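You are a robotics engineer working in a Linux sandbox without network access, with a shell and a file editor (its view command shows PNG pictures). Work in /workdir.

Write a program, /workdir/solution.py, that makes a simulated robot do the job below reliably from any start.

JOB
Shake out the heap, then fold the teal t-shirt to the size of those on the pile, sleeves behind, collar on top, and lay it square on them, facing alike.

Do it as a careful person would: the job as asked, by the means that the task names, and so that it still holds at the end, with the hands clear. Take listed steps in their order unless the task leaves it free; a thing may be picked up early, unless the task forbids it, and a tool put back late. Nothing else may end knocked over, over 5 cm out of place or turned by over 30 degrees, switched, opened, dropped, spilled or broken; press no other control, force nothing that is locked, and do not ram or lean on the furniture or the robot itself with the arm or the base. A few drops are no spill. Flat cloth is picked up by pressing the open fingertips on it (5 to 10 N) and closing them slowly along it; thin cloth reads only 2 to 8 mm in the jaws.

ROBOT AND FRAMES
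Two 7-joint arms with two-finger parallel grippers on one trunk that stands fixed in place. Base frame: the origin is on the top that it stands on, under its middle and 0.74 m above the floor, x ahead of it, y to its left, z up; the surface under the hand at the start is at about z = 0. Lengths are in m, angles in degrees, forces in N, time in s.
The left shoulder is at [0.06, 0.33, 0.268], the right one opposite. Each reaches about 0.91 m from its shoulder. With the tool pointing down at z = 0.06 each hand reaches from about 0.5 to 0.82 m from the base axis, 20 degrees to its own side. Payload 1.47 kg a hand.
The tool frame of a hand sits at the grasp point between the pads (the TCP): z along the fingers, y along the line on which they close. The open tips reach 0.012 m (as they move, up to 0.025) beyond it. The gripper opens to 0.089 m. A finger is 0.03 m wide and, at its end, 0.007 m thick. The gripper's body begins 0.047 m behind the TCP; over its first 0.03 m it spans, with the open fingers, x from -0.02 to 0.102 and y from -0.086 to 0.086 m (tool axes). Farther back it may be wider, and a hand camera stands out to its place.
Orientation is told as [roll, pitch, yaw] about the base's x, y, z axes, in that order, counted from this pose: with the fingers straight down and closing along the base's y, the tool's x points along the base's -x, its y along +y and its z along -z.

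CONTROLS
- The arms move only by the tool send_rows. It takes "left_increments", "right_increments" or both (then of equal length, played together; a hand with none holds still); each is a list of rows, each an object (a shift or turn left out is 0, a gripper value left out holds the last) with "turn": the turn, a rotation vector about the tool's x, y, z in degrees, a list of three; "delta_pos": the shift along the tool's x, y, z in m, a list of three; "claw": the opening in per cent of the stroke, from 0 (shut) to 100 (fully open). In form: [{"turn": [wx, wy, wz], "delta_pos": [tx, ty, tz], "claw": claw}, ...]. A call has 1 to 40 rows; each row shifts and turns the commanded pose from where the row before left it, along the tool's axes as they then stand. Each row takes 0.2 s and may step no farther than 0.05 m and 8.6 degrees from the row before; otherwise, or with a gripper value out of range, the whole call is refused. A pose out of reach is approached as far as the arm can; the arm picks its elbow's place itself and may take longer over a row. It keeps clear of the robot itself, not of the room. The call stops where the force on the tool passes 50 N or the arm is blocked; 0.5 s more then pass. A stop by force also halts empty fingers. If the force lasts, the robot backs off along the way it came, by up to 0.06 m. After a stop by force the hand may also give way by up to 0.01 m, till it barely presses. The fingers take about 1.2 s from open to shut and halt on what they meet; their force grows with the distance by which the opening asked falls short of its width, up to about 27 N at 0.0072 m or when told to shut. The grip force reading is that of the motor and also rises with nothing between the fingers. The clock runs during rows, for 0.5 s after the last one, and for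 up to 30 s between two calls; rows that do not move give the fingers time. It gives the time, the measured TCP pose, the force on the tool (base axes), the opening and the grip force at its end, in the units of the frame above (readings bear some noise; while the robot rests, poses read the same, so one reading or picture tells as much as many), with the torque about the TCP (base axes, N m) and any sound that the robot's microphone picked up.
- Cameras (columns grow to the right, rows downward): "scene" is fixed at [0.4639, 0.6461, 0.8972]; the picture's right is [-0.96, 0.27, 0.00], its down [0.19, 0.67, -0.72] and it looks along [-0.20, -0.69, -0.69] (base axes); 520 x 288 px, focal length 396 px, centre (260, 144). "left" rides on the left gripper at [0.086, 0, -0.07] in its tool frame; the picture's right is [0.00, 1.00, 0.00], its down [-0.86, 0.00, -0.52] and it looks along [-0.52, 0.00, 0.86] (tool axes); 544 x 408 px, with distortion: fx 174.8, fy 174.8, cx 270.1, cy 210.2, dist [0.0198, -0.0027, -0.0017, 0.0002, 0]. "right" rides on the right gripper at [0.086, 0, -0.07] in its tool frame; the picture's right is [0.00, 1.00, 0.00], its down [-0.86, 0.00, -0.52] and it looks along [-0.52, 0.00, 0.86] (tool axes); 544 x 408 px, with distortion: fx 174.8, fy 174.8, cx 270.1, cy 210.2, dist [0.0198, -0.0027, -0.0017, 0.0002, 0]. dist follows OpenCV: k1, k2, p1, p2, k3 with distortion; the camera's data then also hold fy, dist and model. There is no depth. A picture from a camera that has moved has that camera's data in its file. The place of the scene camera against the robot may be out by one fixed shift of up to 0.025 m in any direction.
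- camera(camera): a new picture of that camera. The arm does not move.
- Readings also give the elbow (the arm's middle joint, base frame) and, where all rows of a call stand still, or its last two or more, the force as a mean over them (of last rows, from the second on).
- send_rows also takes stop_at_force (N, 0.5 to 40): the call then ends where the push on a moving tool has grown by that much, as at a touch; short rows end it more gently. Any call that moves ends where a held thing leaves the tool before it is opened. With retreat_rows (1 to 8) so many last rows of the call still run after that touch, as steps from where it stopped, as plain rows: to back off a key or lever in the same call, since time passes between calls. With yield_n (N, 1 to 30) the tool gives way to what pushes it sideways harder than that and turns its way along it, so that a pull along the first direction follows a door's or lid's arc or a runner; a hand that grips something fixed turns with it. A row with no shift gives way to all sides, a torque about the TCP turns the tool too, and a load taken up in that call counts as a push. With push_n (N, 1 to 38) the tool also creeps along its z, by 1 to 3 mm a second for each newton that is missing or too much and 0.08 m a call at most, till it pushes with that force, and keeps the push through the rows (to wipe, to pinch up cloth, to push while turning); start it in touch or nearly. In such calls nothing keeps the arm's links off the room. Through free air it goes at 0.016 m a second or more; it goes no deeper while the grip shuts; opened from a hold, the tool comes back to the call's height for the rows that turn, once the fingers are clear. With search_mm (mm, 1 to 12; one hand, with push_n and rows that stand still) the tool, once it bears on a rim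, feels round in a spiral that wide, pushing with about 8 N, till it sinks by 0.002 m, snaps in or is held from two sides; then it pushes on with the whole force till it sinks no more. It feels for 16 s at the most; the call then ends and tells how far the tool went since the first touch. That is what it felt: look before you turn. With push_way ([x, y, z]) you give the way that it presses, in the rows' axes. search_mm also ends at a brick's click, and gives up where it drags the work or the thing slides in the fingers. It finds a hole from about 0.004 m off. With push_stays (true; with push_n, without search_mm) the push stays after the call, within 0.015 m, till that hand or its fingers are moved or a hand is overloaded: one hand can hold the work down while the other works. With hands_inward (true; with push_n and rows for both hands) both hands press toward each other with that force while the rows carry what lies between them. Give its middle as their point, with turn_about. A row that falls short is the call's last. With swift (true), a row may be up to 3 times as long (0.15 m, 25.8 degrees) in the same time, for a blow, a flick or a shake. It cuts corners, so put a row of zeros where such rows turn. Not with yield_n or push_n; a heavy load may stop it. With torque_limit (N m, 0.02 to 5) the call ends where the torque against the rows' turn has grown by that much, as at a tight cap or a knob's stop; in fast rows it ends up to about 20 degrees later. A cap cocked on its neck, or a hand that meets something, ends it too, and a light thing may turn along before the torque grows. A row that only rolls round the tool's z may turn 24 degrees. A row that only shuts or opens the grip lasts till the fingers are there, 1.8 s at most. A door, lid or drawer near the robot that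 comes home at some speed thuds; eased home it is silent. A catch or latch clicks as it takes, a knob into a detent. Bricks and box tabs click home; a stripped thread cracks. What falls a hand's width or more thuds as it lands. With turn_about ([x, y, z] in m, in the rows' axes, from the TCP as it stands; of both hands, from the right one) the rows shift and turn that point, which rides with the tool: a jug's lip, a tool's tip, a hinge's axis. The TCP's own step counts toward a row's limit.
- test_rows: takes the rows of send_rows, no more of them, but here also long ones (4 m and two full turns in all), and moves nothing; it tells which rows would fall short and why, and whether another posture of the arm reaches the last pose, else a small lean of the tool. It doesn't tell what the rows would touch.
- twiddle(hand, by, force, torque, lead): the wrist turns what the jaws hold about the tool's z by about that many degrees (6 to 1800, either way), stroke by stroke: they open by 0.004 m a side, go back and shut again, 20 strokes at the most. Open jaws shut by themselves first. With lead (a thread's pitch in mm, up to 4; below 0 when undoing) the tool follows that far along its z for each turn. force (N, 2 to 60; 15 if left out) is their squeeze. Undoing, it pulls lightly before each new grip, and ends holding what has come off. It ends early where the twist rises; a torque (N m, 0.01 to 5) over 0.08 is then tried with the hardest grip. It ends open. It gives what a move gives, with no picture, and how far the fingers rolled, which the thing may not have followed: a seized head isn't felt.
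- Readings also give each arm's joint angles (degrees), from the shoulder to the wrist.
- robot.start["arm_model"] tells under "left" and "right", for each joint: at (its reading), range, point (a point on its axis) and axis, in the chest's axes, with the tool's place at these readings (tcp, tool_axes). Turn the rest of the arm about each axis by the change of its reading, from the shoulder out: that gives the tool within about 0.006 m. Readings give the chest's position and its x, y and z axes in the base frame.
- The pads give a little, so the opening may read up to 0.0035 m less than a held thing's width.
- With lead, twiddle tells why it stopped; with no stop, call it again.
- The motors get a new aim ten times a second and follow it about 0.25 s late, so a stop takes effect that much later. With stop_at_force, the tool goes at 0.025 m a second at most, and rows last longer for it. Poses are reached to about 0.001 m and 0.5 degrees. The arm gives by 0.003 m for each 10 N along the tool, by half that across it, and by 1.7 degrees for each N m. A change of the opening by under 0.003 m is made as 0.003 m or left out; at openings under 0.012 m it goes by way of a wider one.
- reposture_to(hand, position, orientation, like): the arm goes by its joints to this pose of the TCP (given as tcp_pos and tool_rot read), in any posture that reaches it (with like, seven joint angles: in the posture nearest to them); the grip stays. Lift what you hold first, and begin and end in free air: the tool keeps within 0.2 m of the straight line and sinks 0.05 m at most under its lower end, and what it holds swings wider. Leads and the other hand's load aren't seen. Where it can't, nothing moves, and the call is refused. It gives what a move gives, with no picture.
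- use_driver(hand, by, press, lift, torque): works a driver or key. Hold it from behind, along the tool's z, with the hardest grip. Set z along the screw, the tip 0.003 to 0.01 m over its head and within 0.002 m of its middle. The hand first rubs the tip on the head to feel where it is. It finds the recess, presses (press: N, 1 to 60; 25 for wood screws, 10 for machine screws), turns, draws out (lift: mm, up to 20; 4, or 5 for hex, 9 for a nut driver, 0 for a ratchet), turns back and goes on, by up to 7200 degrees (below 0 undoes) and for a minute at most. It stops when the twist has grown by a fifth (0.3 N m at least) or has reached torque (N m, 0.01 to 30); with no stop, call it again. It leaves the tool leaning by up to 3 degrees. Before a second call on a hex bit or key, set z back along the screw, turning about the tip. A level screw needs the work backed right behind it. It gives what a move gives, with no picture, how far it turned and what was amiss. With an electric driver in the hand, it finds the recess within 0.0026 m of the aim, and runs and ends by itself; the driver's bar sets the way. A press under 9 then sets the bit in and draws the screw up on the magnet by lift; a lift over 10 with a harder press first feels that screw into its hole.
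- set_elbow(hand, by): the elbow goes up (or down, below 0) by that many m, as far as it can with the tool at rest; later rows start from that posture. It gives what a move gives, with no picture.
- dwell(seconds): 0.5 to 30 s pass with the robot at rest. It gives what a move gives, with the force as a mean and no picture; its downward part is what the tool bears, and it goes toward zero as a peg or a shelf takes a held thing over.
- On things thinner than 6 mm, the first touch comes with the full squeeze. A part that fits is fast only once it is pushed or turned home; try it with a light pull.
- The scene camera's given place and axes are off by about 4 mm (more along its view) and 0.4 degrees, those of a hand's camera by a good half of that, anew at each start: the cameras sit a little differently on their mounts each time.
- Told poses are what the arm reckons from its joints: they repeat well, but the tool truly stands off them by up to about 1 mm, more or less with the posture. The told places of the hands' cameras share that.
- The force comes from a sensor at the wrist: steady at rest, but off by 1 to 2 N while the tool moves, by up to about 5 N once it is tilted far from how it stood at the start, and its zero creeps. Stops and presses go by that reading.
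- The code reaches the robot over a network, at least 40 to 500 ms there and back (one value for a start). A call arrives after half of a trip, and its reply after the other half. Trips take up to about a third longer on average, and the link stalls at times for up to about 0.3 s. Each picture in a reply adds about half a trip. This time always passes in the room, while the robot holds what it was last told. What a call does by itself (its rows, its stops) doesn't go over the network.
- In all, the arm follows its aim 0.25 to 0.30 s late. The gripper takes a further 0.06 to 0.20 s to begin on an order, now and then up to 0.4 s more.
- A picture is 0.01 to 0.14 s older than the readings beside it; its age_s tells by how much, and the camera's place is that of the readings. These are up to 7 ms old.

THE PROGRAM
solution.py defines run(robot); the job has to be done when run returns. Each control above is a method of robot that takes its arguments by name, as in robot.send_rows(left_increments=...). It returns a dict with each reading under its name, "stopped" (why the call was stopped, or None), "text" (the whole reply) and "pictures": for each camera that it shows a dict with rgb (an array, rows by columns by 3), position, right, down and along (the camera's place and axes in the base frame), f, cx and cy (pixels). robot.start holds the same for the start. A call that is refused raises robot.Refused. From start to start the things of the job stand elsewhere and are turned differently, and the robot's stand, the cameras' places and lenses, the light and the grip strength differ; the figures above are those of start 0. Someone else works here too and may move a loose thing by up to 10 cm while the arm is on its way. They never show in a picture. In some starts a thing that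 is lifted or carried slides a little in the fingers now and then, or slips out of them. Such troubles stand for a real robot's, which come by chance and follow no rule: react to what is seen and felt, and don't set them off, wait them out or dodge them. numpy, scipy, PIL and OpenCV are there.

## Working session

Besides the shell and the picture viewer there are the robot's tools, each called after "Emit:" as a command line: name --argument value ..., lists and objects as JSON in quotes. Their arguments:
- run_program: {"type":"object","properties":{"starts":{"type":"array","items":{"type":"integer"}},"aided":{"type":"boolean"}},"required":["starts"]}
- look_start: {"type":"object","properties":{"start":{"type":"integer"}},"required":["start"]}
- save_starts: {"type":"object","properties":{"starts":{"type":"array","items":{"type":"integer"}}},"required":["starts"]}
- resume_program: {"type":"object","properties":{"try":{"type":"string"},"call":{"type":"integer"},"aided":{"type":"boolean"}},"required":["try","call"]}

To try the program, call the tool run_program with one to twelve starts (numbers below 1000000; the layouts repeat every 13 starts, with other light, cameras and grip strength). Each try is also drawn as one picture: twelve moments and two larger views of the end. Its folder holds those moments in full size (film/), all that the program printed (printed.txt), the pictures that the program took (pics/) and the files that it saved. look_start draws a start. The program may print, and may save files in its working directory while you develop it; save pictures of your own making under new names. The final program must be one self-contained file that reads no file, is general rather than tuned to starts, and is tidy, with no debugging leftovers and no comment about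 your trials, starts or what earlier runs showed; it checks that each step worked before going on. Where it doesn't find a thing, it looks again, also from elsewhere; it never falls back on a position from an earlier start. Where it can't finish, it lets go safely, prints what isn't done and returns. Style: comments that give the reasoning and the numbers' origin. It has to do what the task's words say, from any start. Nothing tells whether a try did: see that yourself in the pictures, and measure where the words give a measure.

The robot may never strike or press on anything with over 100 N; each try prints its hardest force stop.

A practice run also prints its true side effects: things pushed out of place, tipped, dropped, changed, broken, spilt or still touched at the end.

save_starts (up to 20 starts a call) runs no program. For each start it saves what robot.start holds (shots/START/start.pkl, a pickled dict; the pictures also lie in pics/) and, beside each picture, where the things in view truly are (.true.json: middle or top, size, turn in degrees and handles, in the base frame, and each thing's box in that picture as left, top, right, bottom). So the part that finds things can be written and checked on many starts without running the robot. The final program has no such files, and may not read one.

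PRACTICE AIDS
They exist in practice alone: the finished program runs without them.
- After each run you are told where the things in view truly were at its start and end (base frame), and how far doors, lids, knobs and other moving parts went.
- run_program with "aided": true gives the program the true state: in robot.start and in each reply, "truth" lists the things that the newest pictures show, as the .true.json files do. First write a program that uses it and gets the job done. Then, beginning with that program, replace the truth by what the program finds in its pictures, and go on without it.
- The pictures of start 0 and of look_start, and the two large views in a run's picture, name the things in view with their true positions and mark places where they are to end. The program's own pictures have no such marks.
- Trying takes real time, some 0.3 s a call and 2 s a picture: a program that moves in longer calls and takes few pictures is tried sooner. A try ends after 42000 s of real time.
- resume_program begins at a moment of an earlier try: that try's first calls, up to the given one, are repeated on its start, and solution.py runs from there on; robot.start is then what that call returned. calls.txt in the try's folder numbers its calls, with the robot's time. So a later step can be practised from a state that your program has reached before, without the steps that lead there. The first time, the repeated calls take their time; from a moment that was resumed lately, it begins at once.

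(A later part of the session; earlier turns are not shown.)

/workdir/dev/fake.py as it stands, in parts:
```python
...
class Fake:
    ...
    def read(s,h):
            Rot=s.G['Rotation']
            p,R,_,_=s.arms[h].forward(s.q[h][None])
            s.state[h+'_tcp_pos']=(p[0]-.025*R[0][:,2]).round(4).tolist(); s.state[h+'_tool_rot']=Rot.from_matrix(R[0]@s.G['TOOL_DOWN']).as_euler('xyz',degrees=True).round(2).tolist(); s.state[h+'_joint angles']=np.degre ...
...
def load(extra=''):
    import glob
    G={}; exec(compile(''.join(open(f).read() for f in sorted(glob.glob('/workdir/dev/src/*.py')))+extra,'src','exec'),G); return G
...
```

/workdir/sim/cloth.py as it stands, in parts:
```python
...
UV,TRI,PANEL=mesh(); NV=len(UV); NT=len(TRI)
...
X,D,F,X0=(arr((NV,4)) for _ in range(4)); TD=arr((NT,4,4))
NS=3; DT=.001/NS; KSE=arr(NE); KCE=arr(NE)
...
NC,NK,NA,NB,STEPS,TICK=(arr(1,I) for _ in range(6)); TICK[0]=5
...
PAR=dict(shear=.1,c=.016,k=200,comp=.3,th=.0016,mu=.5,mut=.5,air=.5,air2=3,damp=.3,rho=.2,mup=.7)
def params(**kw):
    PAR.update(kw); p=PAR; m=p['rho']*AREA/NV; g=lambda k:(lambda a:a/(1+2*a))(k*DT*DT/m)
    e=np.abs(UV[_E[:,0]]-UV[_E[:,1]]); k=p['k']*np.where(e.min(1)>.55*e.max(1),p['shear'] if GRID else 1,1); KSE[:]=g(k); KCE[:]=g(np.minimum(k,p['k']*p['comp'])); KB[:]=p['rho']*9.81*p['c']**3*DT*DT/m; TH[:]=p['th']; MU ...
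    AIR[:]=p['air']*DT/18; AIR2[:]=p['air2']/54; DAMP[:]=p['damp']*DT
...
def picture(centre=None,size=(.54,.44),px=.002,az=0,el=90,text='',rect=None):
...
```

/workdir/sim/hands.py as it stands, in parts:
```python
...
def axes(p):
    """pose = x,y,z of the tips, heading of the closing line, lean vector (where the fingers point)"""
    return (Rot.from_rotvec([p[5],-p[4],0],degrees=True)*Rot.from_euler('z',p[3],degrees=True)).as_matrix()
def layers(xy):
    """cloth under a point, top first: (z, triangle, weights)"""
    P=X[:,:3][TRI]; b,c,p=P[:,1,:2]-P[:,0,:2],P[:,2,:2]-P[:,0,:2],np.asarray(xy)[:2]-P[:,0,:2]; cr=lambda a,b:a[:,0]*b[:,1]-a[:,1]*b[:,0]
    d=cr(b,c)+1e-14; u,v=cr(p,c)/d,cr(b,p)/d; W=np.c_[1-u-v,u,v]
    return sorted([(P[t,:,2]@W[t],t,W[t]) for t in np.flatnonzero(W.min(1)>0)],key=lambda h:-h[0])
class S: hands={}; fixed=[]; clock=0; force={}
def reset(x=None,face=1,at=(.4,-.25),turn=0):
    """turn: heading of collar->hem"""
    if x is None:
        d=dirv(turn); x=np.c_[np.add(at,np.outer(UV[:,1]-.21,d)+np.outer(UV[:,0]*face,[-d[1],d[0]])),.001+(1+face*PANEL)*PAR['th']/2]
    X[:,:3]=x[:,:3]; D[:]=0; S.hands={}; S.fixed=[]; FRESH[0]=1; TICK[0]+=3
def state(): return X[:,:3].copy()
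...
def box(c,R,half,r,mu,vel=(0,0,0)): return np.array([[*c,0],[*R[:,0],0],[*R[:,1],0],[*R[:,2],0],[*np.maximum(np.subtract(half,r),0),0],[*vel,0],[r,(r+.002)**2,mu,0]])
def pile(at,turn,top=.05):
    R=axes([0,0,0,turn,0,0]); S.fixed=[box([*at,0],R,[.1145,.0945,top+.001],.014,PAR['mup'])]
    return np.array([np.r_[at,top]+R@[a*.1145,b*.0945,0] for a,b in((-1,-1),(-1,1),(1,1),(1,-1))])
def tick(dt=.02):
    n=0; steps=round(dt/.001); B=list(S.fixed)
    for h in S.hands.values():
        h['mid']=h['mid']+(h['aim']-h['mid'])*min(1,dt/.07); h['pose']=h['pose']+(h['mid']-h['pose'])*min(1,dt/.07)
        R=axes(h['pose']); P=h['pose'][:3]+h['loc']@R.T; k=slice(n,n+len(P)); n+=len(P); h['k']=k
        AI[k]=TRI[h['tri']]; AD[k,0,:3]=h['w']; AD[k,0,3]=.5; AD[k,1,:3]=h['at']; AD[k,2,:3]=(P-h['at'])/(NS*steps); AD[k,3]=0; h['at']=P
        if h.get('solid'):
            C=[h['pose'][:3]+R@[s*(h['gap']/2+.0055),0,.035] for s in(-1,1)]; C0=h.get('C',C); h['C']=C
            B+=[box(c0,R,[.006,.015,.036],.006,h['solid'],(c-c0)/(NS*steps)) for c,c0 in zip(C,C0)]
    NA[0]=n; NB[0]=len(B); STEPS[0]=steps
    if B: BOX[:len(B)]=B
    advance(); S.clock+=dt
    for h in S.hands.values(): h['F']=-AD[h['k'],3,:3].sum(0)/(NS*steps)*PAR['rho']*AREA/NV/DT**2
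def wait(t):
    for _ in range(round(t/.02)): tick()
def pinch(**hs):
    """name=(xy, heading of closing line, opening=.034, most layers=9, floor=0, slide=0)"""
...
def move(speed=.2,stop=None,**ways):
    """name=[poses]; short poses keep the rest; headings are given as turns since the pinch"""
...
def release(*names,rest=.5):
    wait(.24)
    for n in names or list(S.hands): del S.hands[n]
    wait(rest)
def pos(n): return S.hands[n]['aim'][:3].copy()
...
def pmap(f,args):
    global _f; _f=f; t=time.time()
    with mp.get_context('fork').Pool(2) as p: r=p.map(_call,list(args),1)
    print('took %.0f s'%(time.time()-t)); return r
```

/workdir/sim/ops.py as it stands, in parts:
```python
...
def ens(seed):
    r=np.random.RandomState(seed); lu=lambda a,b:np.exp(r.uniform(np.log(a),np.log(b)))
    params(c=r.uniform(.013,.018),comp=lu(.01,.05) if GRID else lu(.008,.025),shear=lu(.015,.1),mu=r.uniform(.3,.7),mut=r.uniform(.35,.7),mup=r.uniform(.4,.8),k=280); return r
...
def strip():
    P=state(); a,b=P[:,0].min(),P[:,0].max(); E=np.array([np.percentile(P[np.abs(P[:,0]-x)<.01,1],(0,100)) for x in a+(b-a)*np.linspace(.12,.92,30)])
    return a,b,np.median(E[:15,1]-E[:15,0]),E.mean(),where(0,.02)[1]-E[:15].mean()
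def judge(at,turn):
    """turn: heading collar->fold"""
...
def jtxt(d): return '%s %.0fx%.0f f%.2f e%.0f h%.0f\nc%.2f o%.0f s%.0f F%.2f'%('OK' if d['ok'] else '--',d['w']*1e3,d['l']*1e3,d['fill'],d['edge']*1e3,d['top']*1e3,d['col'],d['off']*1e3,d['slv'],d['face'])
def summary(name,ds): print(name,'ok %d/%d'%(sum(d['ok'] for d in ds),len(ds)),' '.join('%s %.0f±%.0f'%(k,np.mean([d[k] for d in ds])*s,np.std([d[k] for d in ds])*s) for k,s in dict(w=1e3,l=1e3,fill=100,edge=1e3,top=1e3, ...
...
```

View /workdir/dev/m1.png

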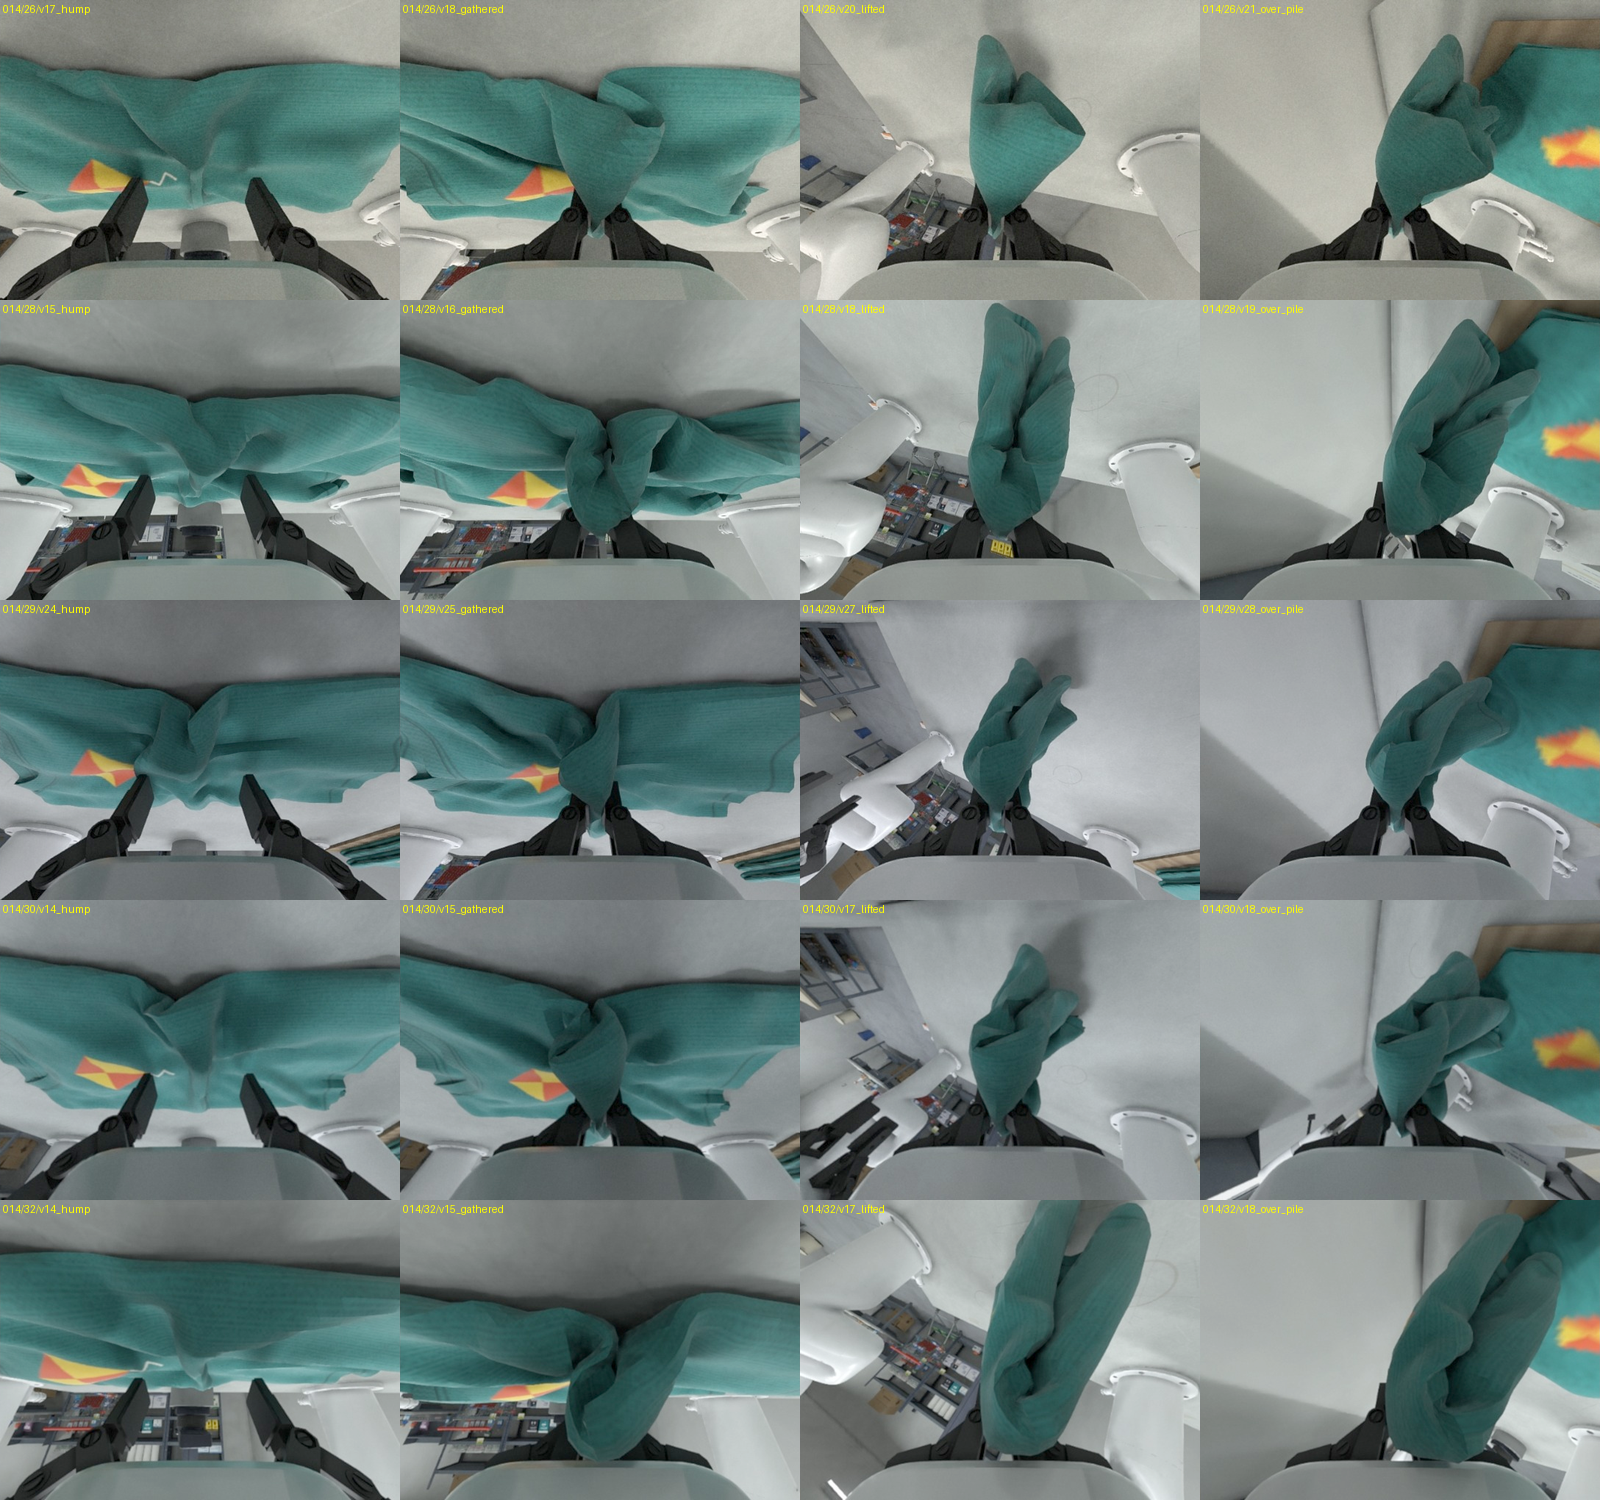

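View /workdir/dev/m2.png

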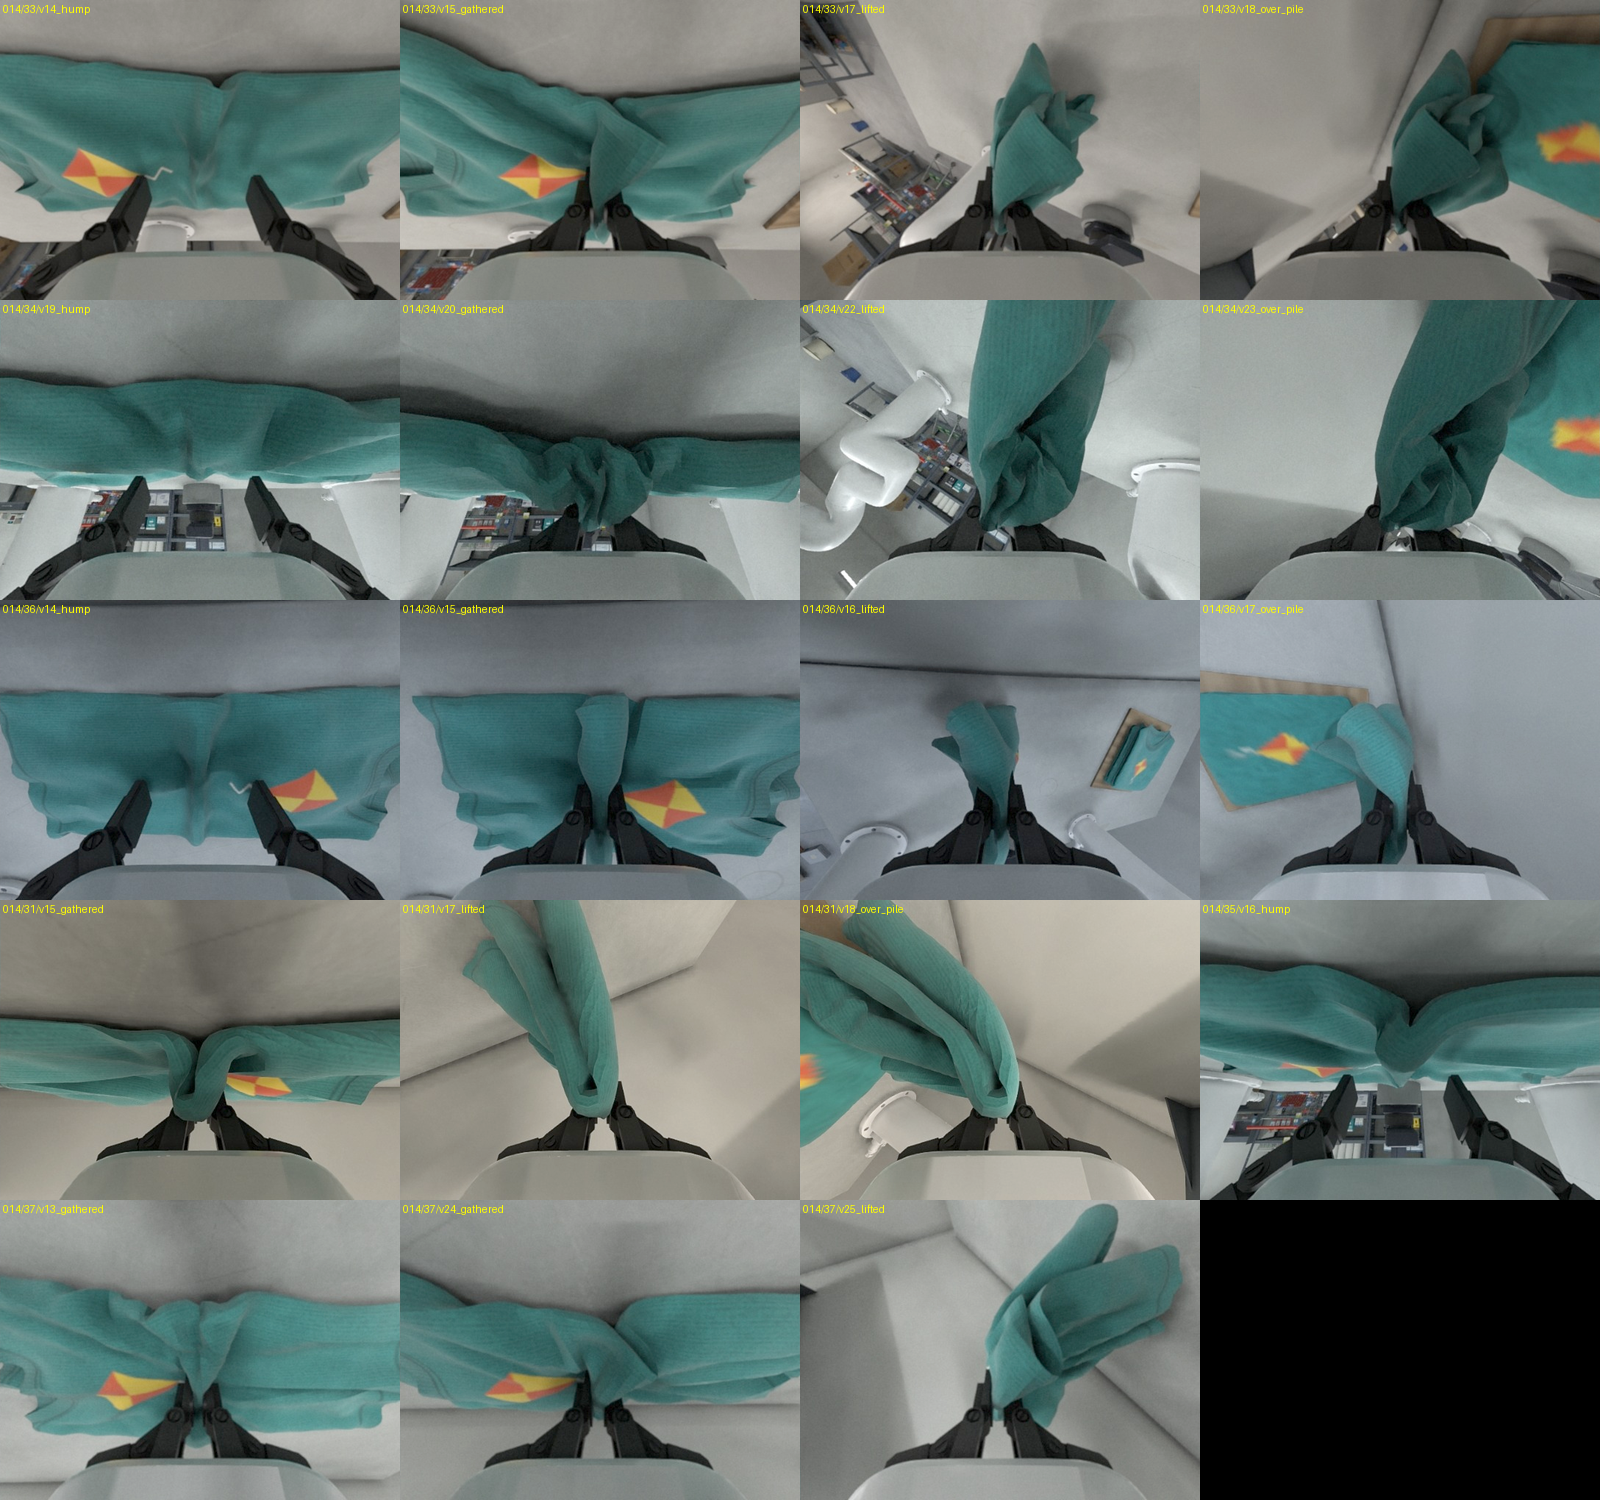

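View /workdir/dev/m.png

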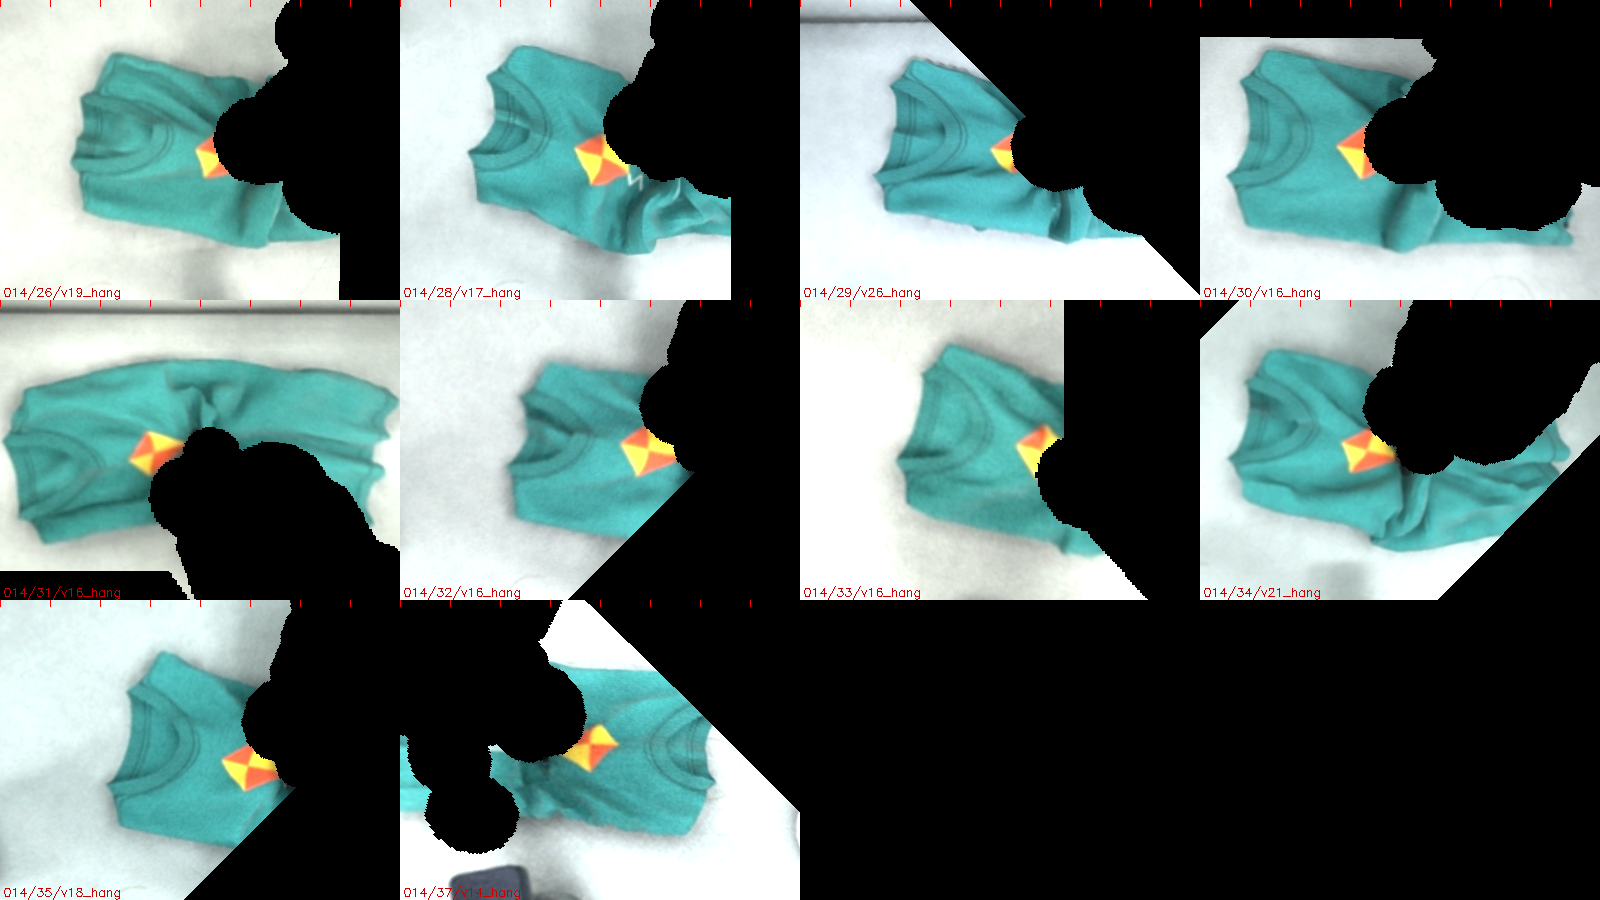

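```bash
cd /workdir/sim; cat > phys.py <<'E'
from ops import *
import pickle
def sweep(T=1.6,gap=None,**hs):
    """physical pinch. name=(xy, yaw, opening, slide (-1..1 toward +s), slant)"""
    th=PAR['th']; new=[]
    for name,a in hs.items():
        xy,yaw,op,slide,slant=(*a,*(0,0,.034,0,0)[len(a):]); p=np.r_[xy[:2],.001,yaw,0,0]; R=axes(p); rows=[]; half=op/2+.003; nl=0
        for s in(-half,half):
            m=0
            for y in ((-.012,0,.012) if not slant else np.sign(slant)*np.array([.007,.012] if abs(slant)<.3 else [.011])):
                Ls=layers(p[:3]+R@[s,y,0]); m=max(m,len(Ls)); rows+=[(s,y,z-p[2],len(Ls)-1-k,t,*w) for k,(z,t,w) in enumerate(Ls)]
            nl+=m
        r=np.array(rows).reshape(-1,8)
        h=S.hands[name]=dict(pose=p,mid=p,aim=p,loc=r[:,:3].copy(),tri=r[:,4].astype(int),w=r[:,5:],at=p[:3]+r[:,:3]@R.T,r=r,gap=op,op=op,end=gap or max(nl,4)*th*.8,slant=slant,nl=nl,fingers=.6)
        new.append((h,p,slide*op/2*np.r_[R[:,0],0,0,0]))
    for f in np.linspace(0,1,9)[1:]:
        for h,_,_ in new: h['loc'][:,2]=h['r'][:,2]*(1-f)+f*h['r'][:,3]*th; h['fz']=[h['loc'][h['r'][:,0]*s>0,2].max(initial=0)+.002 for s in(-1,1)]
        tick()
    for f in np.linspace(0,1,round(T/.02))[1:]:
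        for h,p,sl in new:
            h['gap']=h['op']*(1-f)+f*h['end']; h['loc'][:,0]=np.sign(h['r'][:,0])*(h['gap']/2+.003); h['pose']=h['mid']=h['aim']=p+sl*f
        tick()
    wait(.1)
    for h,_,_ in new:
        R=axes(h['pose']); q=(state()-h['pose'][:3])@R
        k=np.flatnonzero((np.abs(q[:,0])<h['gap']/2+.004)&(np.abs(q[:,1]-h['slant']*q[:,2])<.014*np.hypot(1,h['slant']))&(q[:,2]>.004)&(q[:,2]<.05))
        t=np.array([np.argmax((TRI==v).any(1)) for v in k],int); w=(TRI[t]==k[:,None])*1.
        keep=np.ones(len(h['loc']),bool)&KEEP[0]
        h.update(loc=np.vstack([h['loc'][keep],q[k]]),tri=np.r_[h['tri'][keep],t],w=np.vstack([h['w'][keep],w.reshape(-1,3)]),at=np.vstack([h['at'][keep],state()[k]]),caught=int((np.abs(UV[k,0])>.16).sum()))
KEEP=[False]
def lay(hang,lp=-45,mp_=-40,ep=-30,peel=0,o=None,drag=0,up=(-15,-30)):
    p=pos('R'); q=p[:2]-[peel*hang,0]
    move(.14,R=[(*(.7*p[:2]+.3*q),hang*.55,0,up[0],0),(*q,hang+.04,0,up[1],0),(*q,hang+.09,0,lp,0)]); wait(.6); S.fixed=[box([*q,0],np.eye(3),[1,1,.051],.014,PAR['mup'])]
    if o is not None: o.append(picture(size=(.32,.32),px=.0024,el=0,az=-90))
    move(.1,R=[(*q,hang+.06),(q[0]+hang/2,q[1],hang/2+.07,0,mp_,0),(q[0]+hang+drag,q[1],.07,0,ep,0)]); release()
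    at=(X[:,:2].min(0)+X[:,:2].max(0))/2; d=judge(at,0); d['cx']=at[0]-q[0]-hang; d['cy']=at[1]-q[1]
    if o is not None: o.append(picture(at,(.32,.32),px=.0024,az=90,rect=pile(at,0),text=jtxt(d)))
    return d
def snap(o,text=''): o.append(picture(size=(.32,.42),px=.0024,az=90,text=text))
def table(f,C,n=12,name='m.png'):
    R=pmap(f,[(s,*c) for c in C for s in range(n)]); k=len(R[0][0])
    rows=[np.hstack([r[0][j] for r in R[n*i:n*i+n][:12]]) for i in range(len(C)) for j in range(k)]; cv2.imwrite('/workdir/dev/'+name,np.vstack(rows)[...,::-1])
    for i,c in enumerate(C): summary(c,[r[1] for r in R[n*i:n*i+n]])
    return R
E
python3 - <<'E'
s=open('/workdir/sim/hands.py').read()
if "h.get('fingers')" not in s:
    s=s.replace("    NA[0]=n;","""        if h.get('fingers') and 'fz' in h:
            Q=R@Rot.from_euler('x',-np.arctan(h['slant'])).as_matrix()
            C=[h['pose'][:3]+R@[s*(h['gap']/2+.007),0,z+.012*abs(Q[2,1])*0]+Q@[0,0,.04] for s,z in zip((-1,1),h['fz'])]; C0=h.get('C',C); h['C']=C
            B+=[box(c0,Q,[.007,.016,.04],.006,h['fingers'],(c-c0)/(NS*steps)) for c,c0 in zip(C,C0)]
    NA[0]=n;""")
    open('/workdir/sim/hands.py','w').write(s)
E
cat > d1.py <<'E'
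from phys import *
ST=pickle.load(open('strips2.pkl','rb'))
def run(seed,first,op,slide,slant,fold):
    r=ens(seed); reset(ST[seed]); wait(.1); o=[]
    a,b,w,y,_=strip(); y+=r.normal(0,.003)
    if first:
        sweep(R=((a+fold,y),0,first,0,slant),T=.8); p=pos('R'); move(R=[(*p[:2],.02)]); release()
    sweep(R=((a+fold,y),0,op,slide,slant)); h=S.hands['R']; snap(o,'%d %d'%(h['nl'],h['caught']))
    return o,lay(fold-(first+op)/2+.012,o=o)
table(run,[(.04,.088,1,.2,.232),(.04,.088,1,.72,.232),(0,.088,-1,0,.215)])
E
python3 d1.py
```

```text
took 51 s
(0.04, 0.088, 1, 0.2, 0.232) ok 0/12 w 205±33 l 217±8 fill 78±5 edge 19±10 top 111±10 col 39±38 off -23±32 slv 14±16 face 56±21 cx -95±9 cy 8±8
(0.04, 0.088, 1, 0.72, 0.232) ok 1/12 w 213±26 l 220±11 fill 78±6 edge 20±10 top 106±8 col 68±35 off -44±20 slv 14±23 face 72±21 cx -90±7 cy 12±14
(0, 0.088, -1, 0, 0.215) ok 1/12 w 215±28 l 225±16 fill 76±8 edge 28±12 top 106±10 col 72±27 off 1±34 slv 4±6 face 83±13 cx -83±9 cy 1±12
```

View /workdir/dev/m.png

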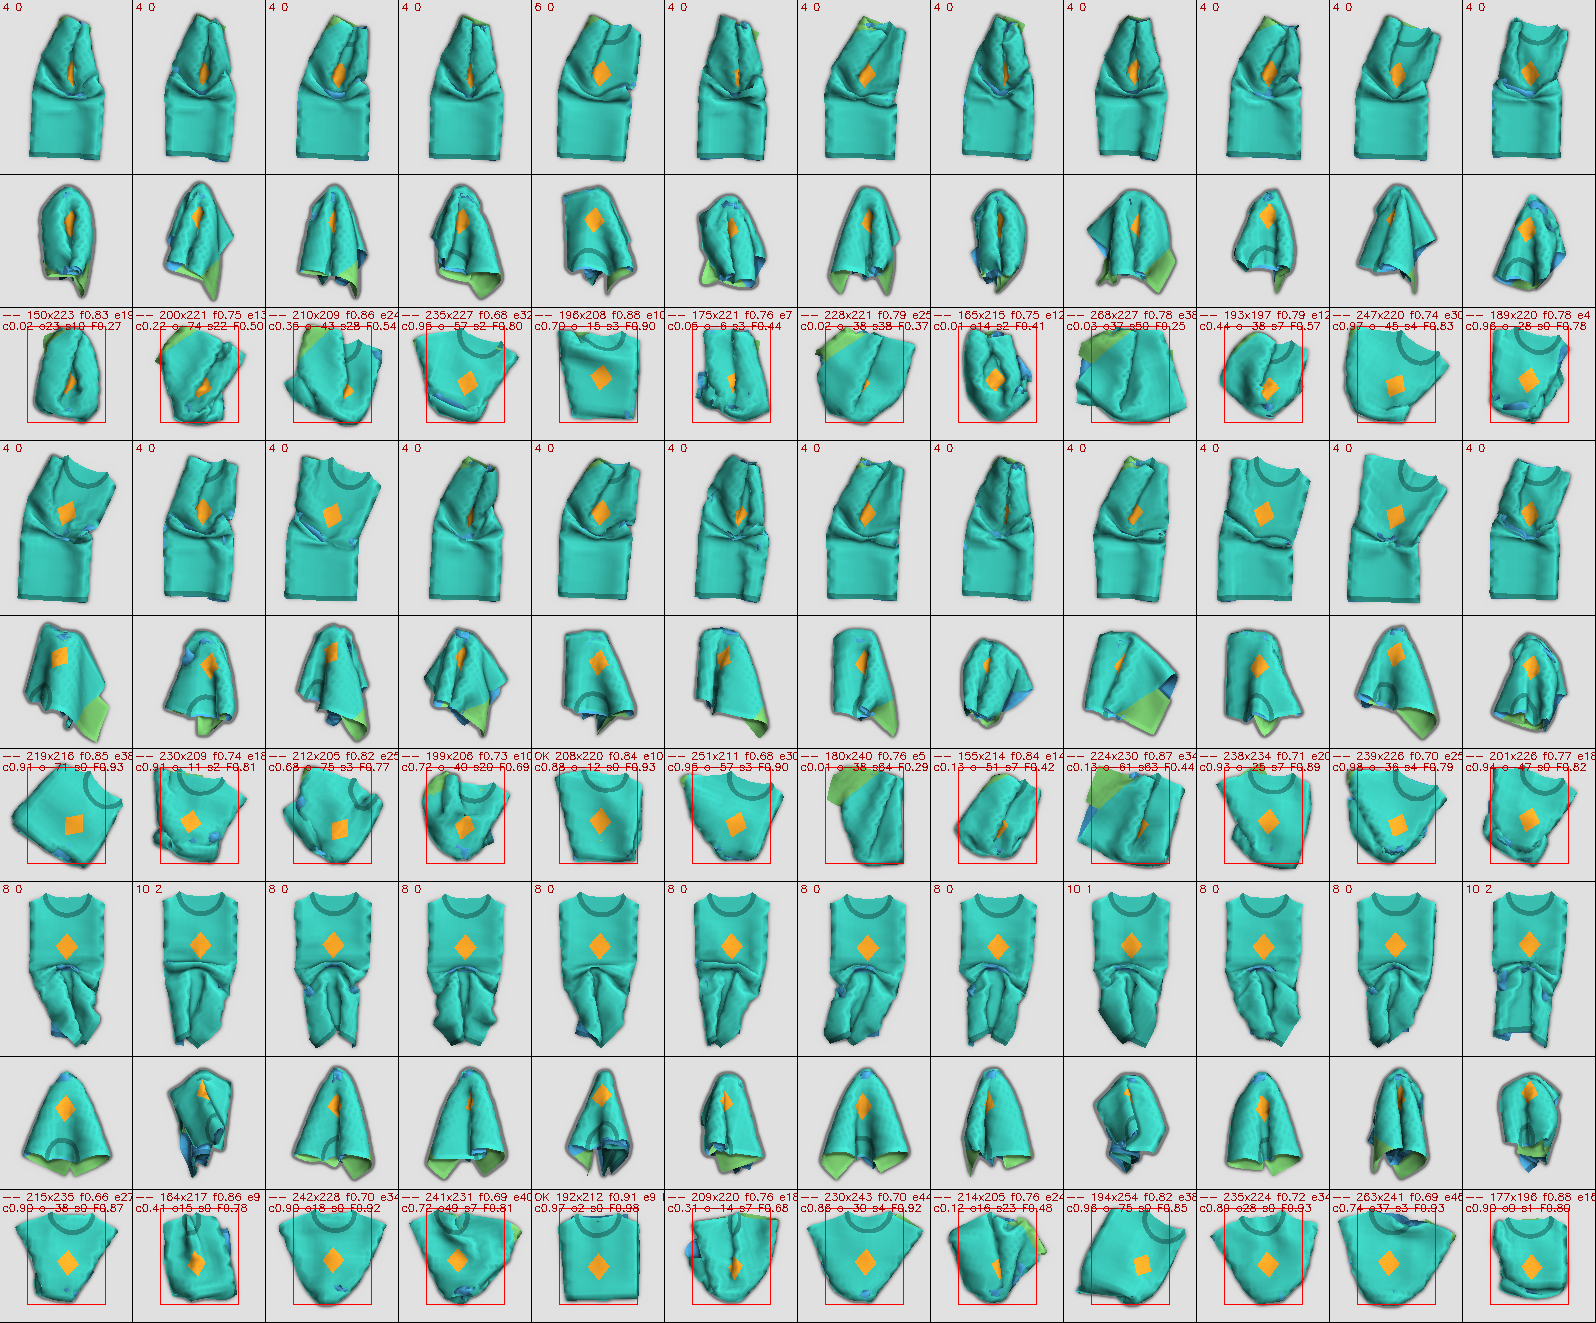

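```bash
cd /workdir/sim; cat > d2.py <<'E'
from phys import *
ST=pickle.load(open('strips2.pkl','rb')); KEEP[0]=True
def run(k,first,op,slide,slant,fold):
    c=[.017,.020,.023,.027][k//3]; mut=[.25,.45,.7][k%3]
    params(c=c,mut=mut,comp=.04,shear=.05,mu=.5,k=280); reset(ST[k]); wait(.6); o=[]
    a,b,w,y,_=strip()
    if first:
        sweep(R=((a+fold,y),0,first,0,slant),T=.8); p=pos('R'); move(R=[(*p[:2],.02)]); release()
    sweep(R=((a+fold,y),0,op,slide,slant)); h=S.hands['R']; snap(o,'%d %d c%.3f\nt%.2f w%.3f'%(h['nl'],h['caught'],c,mut,w))
    return o,lay(fold-(first+op)/2+.012,o=o)
table(run,[(.04,.088,1,.2,.215),(0,.088,0,.72,.21),(0,.088,0,0,.21)])
E
python3 d2.py
```

```text
took 54 s
(0.04, 0.088, 1, 0.2, 0.215) ok 7/12 w 188±10 l 216±4 fill 87±3 edge 10±7 top 102±9 col 95±2 off -0±28 slv 0±0 face 95±2 cx -67±4 cy 10±12
(0, 0.088, 0, 0.72, 0.21) ok 9/12 w 191±17 l 213±3 fill 87±3 edge 10±6 top 100±6 col 94±3 off 1±19 slv 0±1 face 95±2 cx -62±4 cy 7±5
(0, 0.088, 0, 0, 0.21) ok 9/12 w 183±8 l 211±5 fill 89±2 edge 8±3 top 101±6 col 95±4 off -2±13 slv 0±0 face 95±1 cx -66±4 cy 1±8
```

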